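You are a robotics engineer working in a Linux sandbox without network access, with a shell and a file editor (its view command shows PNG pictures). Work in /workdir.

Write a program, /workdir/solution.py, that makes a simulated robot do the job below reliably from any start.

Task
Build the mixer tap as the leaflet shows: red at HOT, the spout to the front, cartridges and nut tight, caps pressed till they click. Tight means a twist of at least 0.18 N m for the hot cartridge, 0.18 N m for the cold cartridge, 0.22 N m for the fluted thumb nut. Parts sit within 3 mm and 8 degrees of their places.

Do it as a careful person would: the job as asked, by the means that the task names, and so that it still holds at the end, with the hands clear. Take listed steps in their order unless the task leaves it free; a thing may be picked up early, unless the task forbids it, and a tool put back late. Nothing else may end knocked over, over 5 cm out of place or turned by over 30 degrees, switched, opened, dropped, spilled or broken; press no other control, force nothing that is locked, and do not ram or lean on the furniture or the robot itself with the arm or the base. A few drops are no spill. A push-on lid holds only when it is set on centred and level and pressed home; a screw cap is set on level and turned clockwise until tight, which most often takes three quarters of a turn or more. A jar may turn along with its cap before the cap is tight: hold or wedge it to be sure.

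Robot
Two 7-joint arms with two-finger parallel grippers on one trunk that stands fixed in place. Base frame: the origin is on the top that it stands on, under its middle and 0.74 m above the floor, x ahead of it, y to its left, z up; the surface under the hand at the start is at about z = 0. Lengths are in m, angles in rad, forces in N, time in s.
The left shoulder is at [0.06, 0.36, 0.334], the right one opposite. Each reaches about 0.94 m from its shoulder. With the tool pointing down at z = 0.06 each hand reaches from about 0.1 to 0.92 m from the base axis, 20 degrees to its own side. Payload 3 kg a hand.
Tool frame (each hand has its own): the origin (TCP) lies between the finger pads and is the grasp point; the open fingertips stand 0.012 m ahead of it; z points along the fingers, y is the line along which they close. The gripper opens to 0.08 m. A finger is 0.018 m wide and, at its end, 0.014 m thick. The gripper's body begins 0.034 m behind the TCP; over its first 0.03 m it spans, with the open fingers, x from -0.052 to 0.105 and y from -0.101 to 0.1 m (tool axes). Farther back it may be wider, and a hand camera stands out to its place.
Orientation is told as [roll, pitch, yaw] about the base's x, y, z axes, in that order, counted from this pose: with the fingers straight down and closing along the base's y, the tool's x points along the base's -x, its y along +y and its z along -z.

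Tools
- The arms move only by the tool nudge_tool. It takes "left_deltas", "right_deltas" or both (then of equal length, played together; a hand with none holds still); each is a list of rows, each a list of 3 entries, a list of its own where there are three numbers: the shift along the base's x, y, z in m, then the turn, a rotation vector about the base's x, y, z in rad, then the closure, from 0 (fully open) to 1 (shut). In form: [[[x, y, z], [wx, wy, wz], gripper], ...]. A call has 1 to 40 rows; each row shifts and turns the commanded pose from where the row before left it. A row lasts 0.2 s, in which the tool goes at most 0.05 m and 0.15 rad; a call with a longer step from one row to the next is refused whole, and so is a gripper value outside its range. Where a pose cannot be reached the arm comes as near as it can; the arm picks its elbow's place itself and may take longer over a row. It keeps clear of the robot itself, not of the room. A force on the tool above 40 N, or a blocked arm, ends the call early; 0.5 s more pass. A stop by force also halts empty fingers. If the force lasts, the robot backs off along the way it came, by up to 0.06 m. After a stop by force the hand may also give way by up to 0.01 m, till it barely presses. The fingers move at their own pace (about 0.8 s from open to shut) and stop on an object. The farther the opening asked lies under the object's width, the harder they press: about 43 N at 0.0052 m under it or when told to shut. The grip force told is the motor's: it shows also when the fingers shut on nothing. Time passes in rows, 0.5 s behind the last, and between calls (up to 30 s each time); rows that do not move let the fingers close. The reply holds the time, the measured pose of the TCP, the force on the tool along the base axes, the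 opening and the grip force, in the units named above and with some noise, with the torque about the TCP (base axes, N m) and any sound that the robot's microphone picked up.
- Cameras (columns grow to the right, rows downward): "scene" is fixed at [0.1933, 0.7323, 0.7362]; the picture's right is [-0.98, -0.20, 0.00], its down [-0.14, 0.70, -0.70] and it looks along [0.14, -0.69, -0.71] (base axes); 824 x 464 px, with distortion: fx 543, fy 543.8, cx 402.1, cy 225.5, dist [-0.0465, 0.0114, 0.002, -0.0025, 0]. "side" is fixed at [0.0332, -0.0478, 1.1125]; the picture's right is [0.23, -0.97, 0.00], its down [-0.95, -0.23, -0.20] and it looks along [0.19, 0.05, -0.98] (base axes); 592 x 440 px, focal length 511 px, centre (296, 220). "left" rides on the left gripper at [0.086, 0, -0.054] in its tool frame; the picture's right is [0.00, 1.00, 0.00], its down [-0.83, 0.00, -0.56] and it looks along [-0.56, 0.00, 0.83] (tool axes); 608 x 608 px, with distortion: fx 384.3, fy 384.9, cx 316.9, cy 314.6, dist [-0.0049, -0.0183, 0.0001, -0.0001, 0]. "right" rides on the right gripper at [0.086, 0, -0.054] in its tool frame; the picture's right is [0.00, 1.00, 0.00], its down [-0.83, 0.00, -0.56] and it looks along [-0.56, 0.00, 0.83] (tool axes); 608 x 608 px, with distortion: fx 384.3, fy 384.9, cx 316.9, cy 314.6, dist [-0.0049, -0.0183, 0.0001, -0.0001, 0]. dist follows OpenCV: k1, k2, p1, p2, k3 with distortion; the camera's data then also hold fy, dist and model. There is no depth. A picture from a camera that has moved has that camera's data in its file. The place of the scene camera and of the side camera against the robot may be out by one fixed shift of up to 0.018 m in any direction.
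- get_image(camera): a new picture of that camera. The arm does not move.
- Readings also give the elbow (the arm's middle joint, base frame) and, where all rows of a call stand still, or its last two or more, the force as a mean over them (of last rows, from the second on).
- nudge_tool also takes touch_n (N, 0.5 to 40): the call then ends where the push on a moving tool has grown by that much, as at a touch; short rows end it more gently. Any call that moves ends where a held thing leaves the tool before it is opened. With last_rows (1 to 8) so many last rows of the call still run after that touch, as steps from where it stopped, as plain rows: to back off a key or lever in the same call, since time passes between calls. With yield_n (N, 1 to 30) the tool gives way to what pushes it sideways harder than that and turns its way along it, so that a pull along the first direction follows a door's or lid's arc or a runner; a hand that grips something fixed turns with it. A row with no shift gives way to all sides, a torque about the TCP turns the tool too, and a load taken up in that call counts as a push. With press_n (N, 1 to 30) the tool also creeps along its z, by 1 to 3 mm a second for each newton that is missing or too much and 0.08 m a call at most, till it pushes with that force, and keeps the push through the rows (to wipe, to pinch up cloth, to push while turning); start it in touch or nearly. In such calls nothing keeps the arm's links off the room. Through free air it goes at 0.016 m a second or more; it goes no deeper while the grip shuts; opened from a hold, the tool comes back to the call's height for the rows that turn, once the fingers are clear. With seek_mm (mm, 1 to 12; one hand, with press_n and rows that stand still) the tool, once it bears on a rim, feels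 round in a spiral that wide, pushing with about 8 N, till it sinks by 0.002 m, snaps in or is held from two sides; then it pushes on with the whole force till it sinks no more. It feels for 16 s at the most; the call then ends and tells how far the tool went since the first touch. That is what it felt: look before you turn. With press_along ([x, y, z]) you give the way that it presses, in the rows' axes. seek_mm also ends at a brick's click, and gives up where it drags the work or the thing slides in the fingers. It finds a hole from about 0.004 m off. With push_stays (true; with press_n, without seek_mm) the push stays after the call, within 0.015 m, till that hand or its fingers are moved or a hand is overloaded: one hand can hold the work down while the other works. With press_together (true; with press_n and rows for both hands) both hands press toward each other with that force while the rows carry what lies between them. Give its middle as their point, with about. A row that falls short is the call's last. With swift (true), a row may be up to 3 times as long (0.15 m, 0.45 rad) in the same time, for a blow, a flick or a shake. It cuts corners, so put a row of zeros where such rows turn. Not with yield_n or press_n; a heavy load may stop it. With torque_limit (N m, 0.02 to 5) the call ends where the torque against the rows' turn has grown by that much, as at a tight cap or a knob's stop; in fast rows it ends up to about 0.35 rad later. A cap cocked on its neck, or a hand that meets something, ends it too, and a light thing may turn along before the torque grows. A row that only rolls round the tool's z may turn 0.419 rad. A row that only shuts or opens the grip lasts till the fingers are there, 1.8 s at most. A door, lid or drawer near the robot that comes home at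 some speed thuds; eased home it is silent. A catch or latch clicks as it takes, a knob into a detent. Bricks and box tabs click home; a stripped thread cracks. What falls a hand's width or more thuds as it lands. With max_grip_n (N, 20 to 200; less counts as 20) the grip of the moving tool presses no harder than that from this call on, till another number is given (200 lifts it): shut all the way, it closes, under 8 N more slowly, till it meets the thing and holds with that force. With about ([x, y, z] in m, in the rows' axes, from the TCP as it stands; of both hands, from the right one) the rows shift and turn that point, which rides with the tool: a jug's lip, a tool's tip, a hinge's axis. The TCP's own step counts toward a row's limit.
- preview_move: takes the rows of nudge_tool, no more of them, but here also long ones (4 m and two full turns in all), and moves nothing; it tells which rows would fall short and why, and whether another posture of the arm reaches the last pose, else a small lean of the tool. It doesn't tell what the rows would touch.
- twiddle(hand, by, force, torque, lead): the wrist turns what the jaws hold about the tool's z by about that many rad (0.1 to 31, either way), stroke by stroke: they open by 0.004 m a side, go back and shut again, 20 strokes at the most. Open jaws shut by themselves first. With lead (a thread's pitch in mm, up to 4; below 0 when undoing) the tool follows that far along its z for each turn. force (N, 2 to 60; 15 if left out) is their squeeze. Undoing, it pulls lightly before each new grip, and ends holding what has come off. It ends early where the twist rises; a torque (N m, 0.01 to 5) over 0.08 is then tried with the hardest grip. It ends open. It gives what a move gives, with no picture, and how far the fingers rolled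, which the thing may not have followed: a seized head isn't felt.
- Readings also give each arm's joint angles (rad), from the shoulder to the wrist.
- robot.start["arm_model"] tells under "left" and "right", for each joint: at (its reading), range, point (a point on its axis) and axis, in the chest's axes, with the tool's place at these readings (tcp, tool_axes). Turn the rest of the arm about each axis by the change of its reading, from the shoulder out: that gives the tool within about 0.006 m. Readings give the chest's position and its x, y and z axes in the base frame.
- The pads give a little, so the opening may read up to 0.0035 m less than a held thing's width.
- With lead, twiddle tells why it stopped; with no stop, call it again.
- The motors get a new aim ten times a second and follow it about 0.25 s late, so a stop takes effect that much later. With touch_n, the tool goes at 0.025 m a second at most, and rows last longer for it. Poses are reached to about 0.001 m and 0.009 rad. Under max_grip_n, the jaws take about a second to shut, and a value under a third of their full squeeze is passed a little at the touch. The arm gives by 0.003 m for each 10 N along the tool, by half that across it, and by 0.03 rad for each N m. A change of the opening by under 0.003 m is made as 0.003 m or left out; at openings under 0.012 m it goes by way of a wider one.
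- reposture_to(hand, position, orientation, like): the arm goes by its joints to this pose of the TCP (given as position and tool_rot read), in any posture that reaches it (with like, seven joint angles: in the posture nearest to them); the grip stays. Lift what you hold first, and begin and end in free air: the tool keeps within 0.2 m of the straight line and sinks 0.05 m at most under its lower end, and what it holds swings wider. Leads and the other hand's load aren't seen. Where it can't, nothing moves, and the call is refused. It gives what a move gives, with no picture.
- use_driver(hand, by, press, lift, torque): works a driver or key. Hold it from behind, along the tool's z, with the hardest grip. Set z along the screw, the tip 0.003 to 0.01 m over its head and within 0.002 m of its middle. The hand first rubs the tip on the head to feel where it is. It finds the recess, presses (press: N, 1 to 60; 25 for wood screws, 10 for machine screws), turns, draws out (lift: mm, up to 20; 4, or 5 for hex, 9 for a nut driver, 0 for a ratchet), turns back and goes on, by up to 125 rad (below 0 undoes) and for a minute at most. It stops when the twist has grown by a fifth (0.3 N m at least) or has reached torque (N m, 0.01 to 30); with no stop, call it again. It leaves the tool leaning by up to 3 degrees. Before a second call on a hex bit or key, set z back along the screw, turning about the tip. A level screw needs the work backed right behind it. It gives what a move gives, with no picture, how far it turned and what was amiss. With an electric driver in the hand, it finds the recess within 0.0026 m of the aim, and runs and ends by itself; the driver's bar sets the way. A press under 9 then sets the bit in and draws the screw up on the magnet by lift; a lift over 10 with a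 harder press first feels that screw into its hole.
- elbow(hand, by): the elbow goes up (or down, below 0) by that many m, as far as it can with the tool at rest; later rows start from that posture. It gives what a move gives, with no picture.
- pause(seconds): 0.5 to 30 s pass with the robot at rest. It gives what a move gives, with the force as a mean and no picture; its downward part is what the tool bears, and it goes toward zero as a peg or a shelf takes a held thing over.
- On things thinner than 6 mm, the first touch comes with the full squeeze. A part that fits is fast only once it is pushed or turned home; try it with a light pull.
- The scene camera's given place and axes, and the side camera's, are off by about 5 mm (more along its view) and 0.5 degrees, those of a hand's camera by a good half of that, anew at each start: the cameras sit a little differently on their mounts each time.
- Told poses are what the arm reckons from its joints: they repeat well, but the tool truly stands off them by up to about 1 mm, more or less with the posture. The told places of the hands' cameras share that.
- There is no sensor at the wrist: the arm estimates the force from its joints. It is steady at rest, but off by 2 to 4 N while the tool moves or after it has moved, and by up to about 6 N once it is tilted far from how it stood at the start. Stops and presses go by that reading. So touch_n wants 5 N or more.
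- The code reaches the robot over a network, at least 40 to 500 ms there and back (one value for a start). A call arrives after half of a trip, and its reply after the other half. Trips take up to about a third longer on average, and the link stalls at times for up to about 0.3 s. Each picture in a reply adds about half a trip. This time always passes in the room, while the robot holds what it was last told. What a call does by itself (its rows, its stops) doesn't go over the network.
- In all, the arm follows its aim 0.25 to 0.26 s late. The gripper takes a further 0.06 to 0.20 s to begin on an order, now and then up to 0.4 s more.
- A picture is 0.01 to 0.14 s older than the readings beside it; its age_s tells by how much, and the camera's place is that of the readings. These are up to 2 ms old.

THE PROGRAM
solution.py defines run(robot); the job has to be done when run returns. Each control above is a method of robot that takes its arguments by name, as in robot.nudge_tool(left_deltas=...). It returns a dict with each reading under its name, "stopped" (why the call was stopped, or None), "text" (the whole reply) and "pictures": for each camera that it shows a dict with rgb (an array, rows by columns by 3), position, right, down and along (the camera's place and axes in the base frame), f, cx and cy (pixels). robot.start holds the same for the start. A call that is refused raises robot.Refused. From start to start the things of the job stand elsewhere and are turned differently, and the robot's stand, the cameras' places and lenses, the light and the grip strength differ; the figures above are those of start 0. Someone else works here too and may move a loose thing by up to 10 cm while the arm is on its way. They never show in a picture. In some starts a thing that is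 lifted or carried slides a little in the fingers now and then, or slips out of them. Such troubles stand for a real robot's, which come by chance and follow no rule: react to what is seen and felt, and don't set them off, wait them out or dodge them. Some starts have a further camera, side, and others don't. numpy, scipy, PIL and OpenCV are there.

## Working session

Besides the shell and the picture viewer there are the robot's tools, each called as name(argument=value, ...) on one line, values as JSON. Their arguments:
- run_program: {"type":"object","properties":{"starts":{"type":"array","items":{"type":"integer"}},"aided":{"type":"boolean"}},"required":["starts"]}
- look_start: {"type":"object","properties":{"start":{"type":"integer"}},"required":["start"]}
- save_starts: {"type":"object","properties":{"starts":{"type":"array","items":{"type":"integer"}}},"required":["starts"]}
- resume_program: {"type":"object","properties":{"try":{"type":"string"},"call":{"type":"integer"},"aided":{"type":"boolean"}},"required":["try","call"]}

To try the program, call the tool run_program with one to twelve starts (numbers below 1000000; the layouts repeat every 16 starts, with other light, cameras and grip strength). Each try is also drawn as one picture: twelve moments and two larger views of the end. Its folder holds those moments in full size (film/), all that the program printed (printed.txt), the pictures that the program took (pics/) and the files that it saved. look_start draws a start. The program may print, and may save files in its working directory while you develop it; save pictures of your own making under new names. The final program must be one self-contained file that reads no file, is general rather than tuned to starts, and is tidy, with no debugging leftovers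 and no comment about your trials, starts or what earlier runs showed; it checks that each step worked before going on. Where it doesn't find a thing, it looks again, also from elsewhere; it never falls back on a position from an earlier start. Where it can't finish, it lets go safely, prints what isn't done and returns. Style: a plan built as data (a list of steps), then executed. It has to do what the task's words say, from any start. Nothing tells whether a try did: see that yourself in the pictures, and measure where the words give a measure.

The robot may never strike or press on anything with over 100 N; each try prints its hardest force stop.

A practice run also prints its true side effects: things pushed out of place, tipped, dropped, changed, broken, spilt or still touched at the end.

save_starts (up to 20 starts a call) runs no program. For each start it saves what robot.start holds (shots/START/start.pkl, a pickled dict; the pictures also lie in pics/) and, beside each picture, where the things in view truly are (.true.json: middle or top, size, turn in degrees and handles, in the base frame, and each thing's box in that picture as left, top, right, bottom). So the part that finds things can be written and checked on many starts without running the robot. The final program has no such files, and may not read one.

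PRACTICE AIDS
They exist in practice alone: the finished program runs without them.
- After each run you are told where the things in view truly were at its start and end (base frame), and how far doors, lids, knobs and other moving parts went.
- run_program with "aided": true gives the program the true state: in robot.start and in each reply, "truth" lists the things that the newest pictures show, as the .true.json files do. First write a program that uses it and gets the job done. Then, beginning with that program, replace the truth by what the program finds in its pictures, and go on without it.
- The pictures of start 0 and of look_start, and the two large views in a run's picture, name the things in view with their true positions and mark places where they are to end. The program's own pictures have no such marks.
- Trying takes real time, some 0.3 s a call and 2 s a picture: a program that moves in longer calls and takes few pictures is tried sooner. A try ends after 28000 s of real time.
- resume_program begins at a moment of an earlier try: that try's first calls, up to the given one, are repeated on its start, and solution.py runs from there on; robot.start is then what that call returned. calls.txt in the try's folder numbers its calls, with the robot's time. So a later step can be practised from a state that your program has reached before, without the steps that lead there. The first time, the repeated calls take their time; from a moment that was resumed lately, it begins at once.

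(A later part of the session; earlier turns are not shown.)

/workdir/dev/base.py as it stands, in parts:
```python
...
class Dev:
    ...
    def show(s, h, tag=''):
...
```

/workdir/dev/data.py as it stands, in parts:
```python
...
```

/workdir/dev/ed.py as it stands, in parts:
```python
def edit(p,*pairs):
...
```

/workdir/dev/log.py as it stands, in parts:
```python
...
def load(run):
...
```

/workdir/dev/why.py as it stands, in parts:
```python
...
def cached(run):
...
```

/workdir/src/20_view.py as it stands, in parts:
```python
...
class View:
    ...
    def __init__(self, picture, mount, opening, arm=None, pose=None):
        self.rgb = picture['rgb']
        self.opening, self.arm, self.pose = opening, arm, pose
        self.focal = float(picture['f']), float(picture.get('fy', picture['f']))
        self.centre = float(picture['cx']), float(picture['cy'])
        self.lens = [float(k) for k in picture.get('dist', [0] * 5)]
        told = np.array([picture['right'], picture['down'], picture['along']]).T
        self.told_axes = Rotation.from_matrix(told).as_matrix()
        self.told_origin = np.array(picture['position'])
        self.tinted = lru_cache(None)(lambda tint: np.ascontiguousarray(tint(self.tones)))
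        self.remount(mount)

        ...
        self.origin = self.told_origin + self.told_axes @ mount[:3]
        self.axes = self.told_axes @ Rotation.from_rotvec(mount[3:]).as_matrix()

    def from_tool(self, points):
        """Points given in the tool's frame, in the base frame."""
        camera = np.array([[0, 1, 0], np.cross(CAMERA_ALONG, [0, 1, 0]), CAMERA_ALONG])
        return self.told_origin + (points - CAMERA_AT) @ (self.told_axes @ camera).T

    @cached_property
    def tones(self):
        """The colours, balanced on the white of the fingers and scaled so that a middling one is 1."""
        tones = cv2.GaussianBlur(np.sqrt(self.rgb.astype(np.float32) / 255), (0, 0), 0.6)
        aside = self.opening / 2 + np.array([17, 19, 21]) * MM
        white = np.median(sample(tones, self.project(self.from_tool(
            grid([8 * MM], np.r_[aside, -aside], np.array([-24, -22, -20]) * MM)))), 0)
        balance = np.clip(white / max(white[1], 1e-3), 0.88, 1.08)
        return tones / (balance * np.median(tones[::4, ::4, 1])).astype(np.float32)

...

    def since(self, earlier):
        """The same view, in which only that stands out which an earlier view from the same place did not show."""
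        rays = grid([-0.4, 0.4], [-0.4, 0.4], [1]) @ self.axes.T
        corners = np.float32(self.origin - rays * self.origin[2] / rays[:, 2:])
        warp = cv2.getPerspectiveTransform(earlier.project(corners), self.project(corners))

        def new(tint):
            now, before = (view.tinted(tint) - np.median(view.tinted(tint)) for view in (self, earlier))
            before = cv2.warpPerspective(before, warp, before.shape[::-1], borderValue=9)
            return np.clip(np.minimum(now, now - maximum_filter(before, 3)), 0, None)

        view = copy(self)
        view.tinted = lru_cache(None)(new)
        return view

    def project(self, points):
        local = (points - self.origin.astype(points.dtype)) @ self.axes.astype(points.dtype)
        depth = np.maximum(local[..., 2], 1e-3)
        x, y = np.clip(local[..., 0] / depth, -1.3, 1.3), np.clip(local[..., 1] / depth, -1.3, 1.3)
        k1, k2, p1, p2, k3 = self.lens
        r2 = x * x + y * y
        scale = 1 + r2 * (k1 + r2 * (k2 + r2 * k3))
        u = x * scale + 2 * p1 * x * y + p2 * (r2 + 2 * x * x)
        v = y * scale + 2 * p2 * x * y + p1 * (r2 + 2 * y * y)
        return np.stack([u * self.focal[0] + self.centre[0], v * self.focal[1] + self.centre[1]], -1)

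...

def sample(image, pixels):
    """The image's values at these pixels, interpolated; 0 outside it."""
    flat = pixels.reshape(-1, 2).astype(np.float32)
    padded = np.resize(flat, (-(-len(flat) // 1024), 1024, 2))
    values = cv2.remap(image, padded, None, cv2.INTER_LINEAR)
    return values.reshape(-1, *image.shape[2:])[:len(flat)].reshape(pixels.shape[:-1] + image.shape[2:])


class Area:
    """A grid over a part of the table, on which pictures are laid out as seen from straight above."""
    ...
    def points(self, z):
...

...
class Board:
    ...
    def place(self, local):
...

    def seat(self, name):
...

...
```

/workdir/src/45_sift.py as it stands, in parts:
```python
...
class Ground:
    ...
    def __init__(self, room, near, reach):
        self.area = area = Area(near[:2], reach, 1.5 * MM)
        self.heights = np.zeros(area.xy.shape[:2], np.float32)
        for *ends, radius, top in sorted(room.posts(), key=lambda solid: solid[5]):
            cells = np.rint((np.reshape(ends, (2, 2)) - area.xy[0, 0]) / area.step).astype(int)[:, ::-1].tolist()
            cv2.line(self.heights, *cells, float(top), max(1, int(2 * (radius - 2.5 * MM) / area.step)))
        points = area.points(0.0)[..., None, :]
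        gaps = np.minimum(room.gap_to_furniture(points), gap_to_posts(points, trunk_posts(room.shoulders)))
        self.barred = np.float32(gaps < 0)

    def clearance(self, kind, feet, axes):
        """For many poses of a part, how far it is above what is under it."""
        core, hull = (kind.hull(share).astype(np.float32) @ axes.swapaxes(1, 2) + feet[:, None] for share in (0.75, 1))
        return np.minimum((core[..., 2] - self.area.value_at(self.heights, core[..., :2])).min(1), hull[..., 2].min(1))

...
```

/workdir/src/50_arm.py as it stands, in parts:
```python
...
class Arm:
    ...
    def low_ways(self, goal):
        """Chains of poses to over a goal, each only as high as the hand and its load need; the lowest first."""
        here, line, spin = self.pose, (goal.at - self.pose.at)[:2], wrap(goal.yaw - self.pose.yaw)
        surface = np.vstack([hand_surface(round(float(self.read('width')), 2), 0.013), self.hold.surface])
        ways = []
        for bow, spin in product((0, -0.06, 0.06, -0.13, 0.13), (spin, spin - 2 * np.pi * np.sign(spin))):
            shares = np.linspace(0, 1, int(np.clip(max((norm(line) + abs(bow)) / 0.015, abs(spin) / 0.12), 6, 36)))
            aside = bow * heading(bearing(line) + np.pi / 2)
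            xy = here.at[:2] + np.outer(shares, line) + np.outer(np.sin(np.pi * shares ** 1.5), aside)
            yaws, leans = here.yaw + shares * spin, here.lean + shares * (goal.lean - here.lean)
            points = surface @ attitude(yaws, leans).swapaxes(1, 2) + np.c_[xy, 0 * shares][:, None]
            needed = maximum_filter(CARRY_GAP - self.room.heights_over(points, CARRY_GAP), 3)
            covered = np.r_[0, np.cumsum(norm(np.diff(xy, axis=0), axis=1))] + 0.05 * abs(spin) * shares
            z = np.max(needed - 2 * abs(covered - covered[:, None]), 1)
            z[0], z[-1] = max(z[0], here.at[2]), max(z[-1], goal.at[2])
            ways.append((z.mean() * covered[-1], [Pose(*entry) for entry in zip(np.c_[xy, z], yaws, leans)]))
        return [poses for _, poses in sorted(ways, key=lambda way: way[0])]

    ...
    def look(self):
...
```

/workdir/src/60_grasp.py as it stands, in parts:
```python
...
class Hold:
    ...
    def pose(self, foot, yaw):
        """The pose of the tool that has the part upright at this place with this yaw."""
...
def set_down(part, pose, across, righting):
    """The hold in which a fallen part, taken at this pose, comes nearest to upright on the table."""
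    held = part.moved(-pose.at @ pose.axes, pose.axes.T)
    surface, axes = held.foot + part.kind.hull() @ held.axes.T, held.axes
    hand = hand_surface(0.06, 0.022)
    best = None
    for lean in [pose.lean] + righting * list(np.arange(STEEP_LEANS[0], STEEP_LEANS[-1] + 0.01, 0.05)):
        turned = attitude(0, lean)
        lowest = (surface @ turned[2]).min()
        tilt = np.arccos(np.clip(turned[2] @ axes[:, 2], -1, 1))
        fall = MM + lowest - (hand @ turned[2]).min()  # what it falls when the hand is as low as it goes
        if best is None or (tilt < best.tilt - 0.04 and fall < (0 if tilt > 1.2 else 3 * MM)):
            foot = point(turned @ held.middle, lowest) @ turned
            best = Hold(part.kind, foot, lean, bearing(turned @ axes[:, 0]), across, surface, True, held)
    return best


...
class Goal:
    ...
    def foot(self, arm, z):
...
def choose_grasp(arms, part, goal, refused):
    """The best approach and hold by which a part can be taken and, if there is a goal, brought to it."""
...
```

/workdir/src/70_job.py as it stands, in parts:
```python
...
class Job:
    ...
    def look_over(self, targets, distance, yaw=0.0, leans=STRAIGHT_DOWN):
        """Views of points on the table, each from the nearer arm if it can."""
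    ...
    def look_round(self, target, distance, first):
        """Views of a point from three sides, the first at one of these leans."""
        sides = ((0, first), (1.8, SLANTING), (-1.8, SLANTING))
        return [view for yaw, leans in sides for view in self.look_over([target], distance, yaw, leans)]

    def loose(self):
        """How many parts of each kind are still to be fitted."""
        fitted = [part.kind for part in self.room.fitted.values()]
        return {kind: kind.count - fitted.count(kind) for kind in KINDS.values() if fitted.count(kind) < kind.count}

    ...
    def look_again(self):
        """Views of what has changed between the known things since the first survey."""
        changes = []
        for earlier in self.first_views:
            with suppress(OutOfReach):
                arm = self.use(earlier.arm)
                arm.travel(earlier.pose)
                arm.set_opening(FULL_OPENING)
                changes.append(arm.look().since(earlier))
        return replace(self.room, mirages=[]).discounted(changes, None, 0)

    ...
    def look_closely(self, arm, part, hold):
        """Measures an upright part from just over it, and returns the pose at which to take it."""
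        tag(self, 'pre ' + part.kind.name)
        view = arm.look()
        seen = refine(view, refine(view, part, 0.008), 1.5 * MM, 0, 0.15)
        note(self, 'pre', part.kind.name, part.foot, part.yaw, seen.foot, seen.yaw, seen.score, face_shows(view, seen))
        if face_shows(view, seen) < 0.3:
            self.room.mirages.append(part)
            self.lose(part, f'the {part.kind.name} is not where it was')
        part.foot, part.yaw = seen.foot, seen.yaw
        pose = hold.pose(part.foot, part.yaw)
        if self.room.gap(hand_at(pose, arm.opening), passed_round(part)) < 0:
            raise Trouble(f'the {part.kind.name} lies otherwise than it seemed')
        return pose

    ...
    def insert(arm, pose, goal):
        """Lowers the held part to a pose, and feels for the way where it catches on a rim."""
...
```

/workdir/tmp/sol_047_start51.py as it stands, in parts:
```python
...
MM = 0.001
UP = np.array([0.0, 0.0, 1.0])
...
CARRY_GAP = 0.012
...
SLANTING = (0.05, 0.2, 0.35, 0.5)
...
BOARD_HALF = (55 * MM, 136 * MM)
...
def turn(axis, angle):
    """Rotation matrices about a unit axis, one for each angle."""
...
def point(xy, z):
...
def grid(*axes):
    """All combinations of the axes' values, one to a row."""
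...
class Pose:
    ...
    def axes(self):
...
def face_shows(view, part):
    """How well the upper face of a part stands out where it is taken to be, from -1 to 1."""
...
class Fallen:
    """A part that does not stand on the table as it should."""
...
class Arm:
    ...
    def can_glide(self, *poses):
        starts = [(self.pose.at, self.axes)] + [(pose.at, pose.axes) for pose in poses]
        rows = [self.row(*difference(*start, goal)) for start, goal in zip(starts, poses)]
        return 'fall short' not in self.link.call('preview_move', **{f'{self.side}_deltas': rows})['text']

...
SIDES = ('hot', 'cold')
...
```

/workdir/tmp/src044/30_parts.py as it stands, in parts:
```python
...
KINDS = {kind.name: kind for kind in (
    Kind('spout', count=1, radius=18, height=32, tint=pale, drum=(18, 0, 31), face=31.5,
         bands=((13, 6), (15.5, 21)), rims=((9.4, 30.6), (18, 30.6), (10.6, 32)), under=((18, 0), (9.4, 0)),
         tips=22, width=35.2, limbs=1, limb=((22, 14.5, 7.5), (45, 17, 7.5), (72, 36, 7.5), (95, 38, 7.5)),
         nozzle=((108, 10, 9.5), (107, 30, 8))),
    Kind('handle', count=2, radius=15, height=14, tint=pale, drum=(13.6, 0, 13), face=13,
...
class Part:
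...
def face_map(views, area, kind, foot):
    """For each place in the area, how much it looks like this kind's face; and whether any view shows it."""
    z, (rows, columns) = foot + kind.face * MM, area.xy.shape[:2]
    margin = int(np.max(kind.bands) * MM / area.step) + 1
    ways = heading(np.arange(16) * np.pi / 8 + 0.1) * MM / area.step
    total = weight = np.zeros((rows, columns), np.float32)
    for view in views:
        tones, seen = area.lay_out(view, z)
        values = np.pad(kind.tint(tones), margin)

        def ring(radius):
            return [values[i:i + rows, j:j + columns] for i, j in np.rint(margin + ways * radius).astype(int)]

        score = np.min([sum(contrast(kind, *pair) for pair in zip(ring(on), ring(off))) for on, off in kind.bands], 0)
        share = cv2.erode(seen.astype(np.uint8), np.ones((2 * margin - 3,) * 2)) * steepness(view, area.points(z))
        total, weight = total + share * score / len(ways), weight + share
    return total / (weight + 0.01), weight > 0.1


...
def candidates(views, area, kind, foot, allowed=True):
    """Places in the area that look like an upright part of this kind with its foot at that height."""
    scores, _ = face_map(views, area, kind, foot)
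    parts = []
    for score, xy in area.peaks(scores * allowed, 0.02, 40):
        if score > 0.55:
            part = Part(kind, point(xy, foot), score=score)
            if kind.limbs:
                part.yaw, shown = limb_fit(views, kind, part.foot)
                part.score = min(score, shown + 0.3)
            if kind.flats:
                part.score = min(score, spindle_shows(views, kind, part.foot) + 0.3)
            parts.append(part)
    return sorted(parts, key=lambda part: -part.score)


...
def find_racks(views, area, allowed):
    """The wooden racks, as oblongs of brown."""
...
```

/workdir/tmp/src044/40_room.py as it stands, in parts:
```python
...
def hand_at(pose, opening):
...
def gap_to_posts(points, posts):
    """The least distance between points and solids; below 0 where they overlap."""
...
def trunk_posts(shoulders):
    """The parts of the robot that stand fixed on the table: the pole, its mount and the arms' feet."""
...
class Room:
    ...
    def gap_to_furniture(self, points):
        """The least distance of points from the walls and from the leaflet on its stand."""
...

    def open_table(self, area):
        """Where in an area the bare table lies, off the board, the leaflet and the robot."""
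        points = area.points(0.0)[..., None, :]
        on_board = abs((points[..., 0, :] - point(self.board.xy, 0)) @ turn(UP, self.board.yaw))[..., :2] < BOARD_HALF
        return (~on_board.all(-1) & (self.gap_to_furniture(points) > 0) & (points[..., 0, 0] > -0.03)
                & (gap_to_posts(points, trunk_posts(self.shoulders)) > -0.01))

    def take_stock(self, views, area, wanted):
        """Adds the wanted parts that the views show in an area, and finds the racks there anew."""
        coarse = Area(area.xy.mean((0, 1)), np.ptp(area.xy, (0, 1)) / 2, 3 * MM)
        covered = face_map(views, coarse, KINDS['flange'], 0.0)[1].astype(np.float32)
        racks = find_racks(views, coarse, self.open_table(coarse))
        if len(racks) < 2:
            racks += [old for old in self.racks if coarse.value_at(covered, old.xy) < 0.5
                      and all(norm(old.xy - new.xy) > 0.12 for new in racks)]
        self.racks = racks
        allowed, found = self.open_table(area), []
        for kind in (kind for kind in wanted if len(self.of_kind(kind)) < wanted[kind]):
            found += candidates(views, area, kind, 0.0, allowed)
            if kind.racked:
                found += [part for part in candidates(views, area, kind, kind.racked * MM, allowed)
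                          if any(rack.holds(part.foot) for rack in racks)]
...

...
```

```bash
cd /workdir && cat > tmp/e.py <<'EOF'
import sys; sys.path.insert(0,'dev')
from ed import edit
edit('20_view.py',("        self.tinted = lru_cache(None)(lambda tint: np.ascontiguousarray(tint(self.tones)))\n","        self.tints = {}\n"),
('''    @cached_property
    def slopes(self):''','''    def tinted(self, tint):
        if tint not in self.tints:
            self.tints[tint] = self.measure(tint)
        return self.tints[tint]

    def measure(self, tint):
        return np.ascontiguousarray(tint(self.tones))

    @cached_property
    def slopes(self):'''),
(("    def since(self","    def project(self"),""),
('''def sample(image, pixels):''','''class Change(View):
    """A view in which only that stands out which an earlier view from the same place did not show."""

    def __init__(self, view, earlier):
        vars(self).update(vars(view), tints={}, earlier=earlier)

    def measure(self, tint):
        rays = grid([-0.4, 0.4], [-0.4, 0.4], [1]) @ self.axes.T
        corners = np.float32(self.origin - rays * self.origin[2] / rays[:, 2:])
        warp = cv2.getPerspectiveTransform(self.earlier.project(corners), self.project(corners))
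        now, before = (values - np.median(values) for values in (tint(self.tones), tint(self.earlier.tones)))
        before = cv2.warpPerspective(before, warp, before.shape[::-1], borderValue=9)
        return np.clip(np.minimum(now, now - maximum_filter(before, 3)), 0, None)


def sample(image, pixels):'''))
edit('70_job.py',("changes.append(arm.look().since(earlier))","changes.append(Change(arm.look(), earlier))"),
(('''        """Views of a point from three sides, the first''',"    def loose(self)"),'''        """Views of a point from three sides, the first at one of these leans; from farther off where it must be."""
        views = []
        for yaw, leans in ((0, first), (1.8, SLANTING), (-1.8, SLANTING)):
            views += self.look_over([target], distance, yaw, leans) or self.look_over([target], 0.39, yaw, leans)
        return views

'''),
("        if face_shows(view, seen) < 0.3:\n","        if face_shows(view, seen) < (0.13 if part.kind.tint is dark and not part.foot[2] else 0.3):\n"))
edit('40_room.py',(("    def open_table(self","        allowed, found ="),'''    def gaps_on_table(self, area):
        """For each place in an area, how far it is from the furniture and from the robot."""
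        rows, trunk = area.points(0.0)[..., None, :], trunk_posts(self.shoulders)
        return self.gap_to_furniture(rows), np.array([gap_to_posts(row, trunk) for row in rows])

    def open_table(self, area):
        """Where in an area the bare table lies, off the board, the leaflet and the robot."""
        on_board = abs((area.xy - self.board.xy) @ turn(UP, self.board.yaw)[:2, :2]) < BOARD_HALF
        to_furniture, to_robot = self.gaps_on_table(area)
        return ~on_board.all(-1) & (to_furniture > 0) & (to_robot > -0.01) & (area.xy[..., 0] > -0.03)

    def take_stock(self, views, area, wanted):
        """Adds the wanted parts that the views show in an area, and finds the racks there anew."""
        coarse = Area(area.xy.mean((0, 1)), np.ptp(area.xy, (0, 1)) / 2, 3 * MM)
        racks = find_racks(views, coarse, self.open_table(coarse))
        racks += [old for old in self.racks if all(norm(old.xy - new.xy) > 0.12 for new in racks)]
        self.racks = racks
'''))
edit('30_parts.py',('''how much it looks like this kind's face; and whether any view shows it."""''','''how much it looks like this kind's face."""'''),
("    return total / (weight + 0.01), weight > 0.1\n","    return total / (weight + 0.01)\n"),("    scores, _ = face_map(","    scores = face_map("))
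edit('45_sift.py',(("        points = area.points(0.0)[..., None, :]","\n    def clearance"),"        self.barred = np.float32(np.minimum(*room.gaps_on_table(area)) < 0)\n"))
edit('50_arm.py',("            covered = np.r_[0,","            needed[:2] = np.maximum(needed[:2], here.at[2] + CARRY_GAP)\n            covered = np.r_[0,"))
edit('60_grasp.py',("    best = None\n    for lean in [pose.lean]","    best, on_edge = None, 5 * MM * (part.kind.height > part.kind.radius)  # how far it may fall onto its edge\n    for lean in [pose.lean]"),
("fall < (0 if tilt > 1.2 else 3 * MM)","fall < (on_edge if tilt > 1.2 else 3 * MM)"))
EOF
python tmp/e.py; bash dev/mk.sh; grep -n "face_map" src/*.py | cut -c1-100; cat >> tmp/q25.py <<'EOF'
    if 'cap' in name and tilt>2:
        for c,q,h in H[:40:4]: print('   ',round(c,2),q.lean,round(h.lean,2),round(np.degrees(h.tilt)),(h.fallen.middle*1e3).round(1),'fall',round(1-hand_at(h.pose(np.zeros(3),0),0.03)[:,2].min()*1e3,1))
EOF
OMP_NUM_THREADS=1 python tmp/q25.py | grep -A10 "red cap 180\|bell 180\|nut 180" | cut -c1-170 | head -30
cat > tmp/q29.py <<'EOF'
import sys; sys.path.insert(0,'dev')
from why import *
job=cached('040_start26'); room=job.room; room.parts=[]; room.racks=[]; B=room.board; print(B.xy)
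for s in SIDES:
    for n,z in (('flange',24),('seal',46),(s+' cartridge',41),('bell',34),('handle',77.4),('red cap',91.7)): room.fitted[s,z]=Part(KINDS[n],point(B.seat(s),z*MM))
k=KINDS['slip ring']
for spout in (0,1):
  if spout: room.fitted['middle',45]=Part(KINDS['spout'],point(B.seat('middle'),0.045),np.pi)
  for loc in ((-22,29,24),(-10,35,24),(0,35,24),(22,29,24),(-28,33,24),(-48,30,14),(48,30,14),(-75,30,0),(-75,0,0),(-75,60,0)):
    p=Fallen(k,B.place(np.array(loc)*MM),np.eye(3)); room.parts=[p]
    w,h=choose_grasp(job.arms,p,None,[]); print(spout,loc,w and (w.arm.side,round(w.pose.yaw,1),w.pose.lean),flush=True)
EOF
OMP_NUM_THREADS=1 timeout 500 python tmp/q29.py
```

```text
2569 solution.py
src/30_parts.py:160:def face_map(views, area, kind, foot):
src/30_parts.py:207:    scores = face_map(views, area, kind, foot)
bell 180 40 [(-0.55, 1.05, 88), (-0.45, 1.05, 94), (-0.45, 1.1, 91), (0.92, -0.55, 96), (1.05, -0.55, 88)] -> (1.15, 83, 0.0)
bell 90 9 [(-0.55, 1.0, 1), (-0.45, 1.05, 4), (-0.35, 1.1, 7), (-0.2, 1.1, 16), (0.0, 1.15, 24)] -> (-0.45, 4, 0.5)
bush 180 0 [] -> (0.0, 180, 0.0)
bush 90 5 [(-0.45, 0.85, 16), (-0.2, 0.9, 27), (0.65, -0.45, 27), (0.8, -0.45, 18), (0.92, -0.45, 12)] -> (-0.45, 16, 0.6)
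red cap 180 8 [(0.92, -0.5, 99)] -> (0.92, 99, 0.0)
    15.28 0.92 -0.5 99 [-7.5 -0.   9. ] fall 2.5
    15.28 0.92 -0.5 99 [-7.5  0.   9. ] fall 2.9
red cap 90 6 [(-0.45, 0.75, 21), (-0.35, 0.9, 18), (-0.2, 0.9, 27), (0.65, -0.45, 27), (0.8, -0.45, 18)] -> (-0.35, 18, 0.5)
blue cap 180 8 [(0.92, -0.5, 99)] -> (0.92, 99, 0.0)
    15.28 0.92 -0.5 99 [-7.5 -0.   9. ] fall 2.5
    15.28 0.92 -0.5 99 [-7.5  0.   9. ] fall 2.9
blue cap 90 6 [(-0.45, 0.75, 21), (-0.35, 0.9, 18), (-0.2, 0.9, 27), (0.65, -0.45, 27), (0.8, -0.45, 18)] -> (-0.35, 18, 0.5)
nut 180 24 [(-0.55, 0.95, 94), (-0.55, 1.0, 91), (-0.45, 1.0, 97), (0.92, -0.55, 96)] -> (0.92, 96, 0.0)
nut 90 8 [(-0.55, 0.85, 10), (-0.45, 0.9, 13), (-0.35, 0.9, 18), (-0.2, 0.9, 27), (0.65, -0.45, 27)] -> (-0.45, 13, 0.6)
[ 0.369 -0.03 ]
0 (-22, 29, 24) None
0 (-10, 35, 24) None
0 (0, 35, 24) None
0 (22, 29, 24) None
0 (-28, 33, 24) None
```

```bash
cd /workdir && python dev/notes.py 047_start50 | cut -c1-110 | grep "seal\|cartridge" | grep -v TROUBLE | head -24; python - <<'EOF'
import sys; sys.path.insert(0,'dev')
from log import *
c=0
for e in load('047_start50'):
    if e[0]=='call' and e[2]=='preview_move' and 'fall short' in e[4]['text'] and c<8: c+=1; print(e[1],e[4]['text'][:260].replace('\n',' '))
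EOF
python dev/notes.py 047_start44 | cut -c1-110 | grep -B3 -A5 "cannot bring"
```

```text
77 plan seal right [150, 223, 38] yaw -0.3 lean 0.2 
81 plan seal right [150, 223, 39] yaw -1.6 lean 0.35 
83 plan seal right [150, 223, 39] yaw -0.8 lean 0.5 
85 plan seal right [154, 224, 39] yaw 0.3 lean 0.92 
88 plan seal right [152, 224, 39] yaw 0.3 lean 0.8 
90 plan seal left [154, 224, 39] yaw 0.3 lean 0.92 
94 plan seal left [152, 224, 39] yaw 0.3 lean 0.8 
96 plan seal left [359, -317, 37] yaw -4.1 lean 0 
107 in seal 46.4/46.0
133 plan seal right [150, 223, 38] yaw -0.3 lean 0.2 
136 plan seal right [150, 223, 39] yaw -1.6 lean 0.35 
138 plan seal right [154, 224, 39] yaw 0.3 lean 0.92 
140 plan seal right [150, 223, 39] yaw -0.8 lean 0.5 
143 plan seal right [152, 224, 39] yaw 0.3 lean 0.8 
146 plan seal left [154, 224, 39] yaw 0.3 lean 0.92 
150 plan seal left [152, 224, 39] yaw 0.3 lean 0.8 
162 drop hot cartridge 14 29
176 sift hot cartridge 1.02>1.00 [288, 327, 16] t90 | true [290, 328, 14] t84
176 plan seal left [151, 221, 39] yaw -1.0 lean 0.8 
187 in seal 46.4/46.0
213 plan hot cartridge left [279, 326, 24] yaw 3.3 lean -0.55 ASIDE
220 high hot cartridge
229 drop hot cartridge 3 7
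244 sift hot cartridge 0.97>0.97 [303, 454, 13] t90 | true [301, 454, 13] t90
81 right hand would fall short: row 2 (row 2: the arm would meet the robot's body; short by 0.034 m and 0.0 rad; no clear posture reaches the last pose from here; it does with the tool turned by [0.07, 0.244, 0.0] rad about the base axes)
83 right hand would fall short: row 2 (row 2: the arm would meet the robot's body; short by 0.036 m and 0.0 rad; no clear posture reaches the last pose from here; it does with the tool turned by [0.0, 0.244, 0.087] rad about the base axes)
85 right hand would fall short: row 2 (row 2: the arm would meet the robot's body; short by 0.024 m and 0.0 rad; no clear posture reaches the last pose from here; it does with the tool turned by [0.017, 0.244, 0.087] rad about the base axes)
88 right hand would fall short: row 1, 2 (row 1: the arm would meet the robot's body; short by 0.013 m and 0.0 rad; no clear posture reaches the last pose from here; it does with the tool turned by [-0.07, 0.244, 0.0] rad about the base axes)
90 right hand would fall short: row 1, 2 (row 1: the arm would meet the robot's body; short by 0.023 m and 0.0 rad; no clear posture reaches the last pose from here; it does with the tool turned by [0.07, 0.209, -0.14] rad about the base axes)
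94 left hand would fall short: row 1, 2 (row 1: the arm would meet the robot's body; short by 0.014 m and 0.0 rad; no clear posture reaches the last pose from here; it does with the tool turned by [0.052, 0.209, -0.14] rad about the base axes)
96 left hand would fall short: row 1, 2 (row 1: the arm would meet the robot's body; short by 0.024 m and 0.0 rad; no clear posture reaches the last pose from here; it does with the tool turned by [0.07, 0.209, -0.14] rad about the base axes)
136 right hand would fall short: row 2 (row 2: the arm would meet the robot's body; short by 0.034 m and 0.0 rad; no clear posture reaches the last pose from here; it does with the tool turned by [0.07, 0.244, 0.0] rad about the base axes)
661 plan blue cap right [300, -74, 14] yaw -5.8 lean 0 
673 in blue cap 91.8/93.0
692 plan slip ring left [172, 494, 38] yaw 0.8 lean 0.92 
701 TROUBLE the left hand cannot bring the slip ring to its place
704 in slip ring 0.6/1.1
712 plan slip ring left [318, 539, 14] yaw -5.8 lean 0 
723 in slip ring 49.2/50.4
728 plan spout left [239, 298, 37] yaw -0.8 lean 0.65 
739 in spout 47.9/49.2
```

```bash
cd /workdir && ls src dev && wc -l src/* && ls -d runs/* 2>/dev/null | tail -5; ls
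```

```text
dev:
ba.py
base.py
cases.py
crop.py
crop2.py
data.py
drop_job.py
e1.py
e2.py
e3.py
e4.py
e5.py
e6.py
e7.py
e8.py
ed.py
edges.py
evalfall.py
fake.py
falls.py
final.py
handfit.py
held.py
hough.py
inject.py
kin.py
lay.py
log.py
man.py
man2.py
mk.sh
mont.py
notes.py
offseal.py
planfall.py
plantest.py
probe_job.py
re1.py
replay.py
resift.py
resume.py
same.py
show.py
show.sh
sifts.py
slips.py
spy.py
st0.py
survey_job.py
trouble.py
truth.py
vis.py
visfall.py
why.py

src:
00_head.py
10_geom.py
20_view.py
30_parts.py
35_edges.py
37_fallen.py
40_room.py
45_sift.py
50_arm.py
60_grasp.py
70_job.py
75_steps.py
80_plan.py
    74 src/00_head.py
   164 src/10_geom.py
   255 src/20_view.py
   266 src/30_parts.py
    78 src/35_edges.py
   165 src/37_fallen.py
   165 src/40_room.py
   122 src/45_sift.py
   315 src/50_arm.py
   247 src/60_grasp.py
   444 src/70_job.py
   194 src/75_steps.py
    50 src/80_plan.py
  2539 total
runs/047_start49
runs/047_start50
runs/047_start51
runs/047_start52
runs/047_start53
__pycache__
dev
pics
runs
shots
solution.py
src
start0
tmp
```

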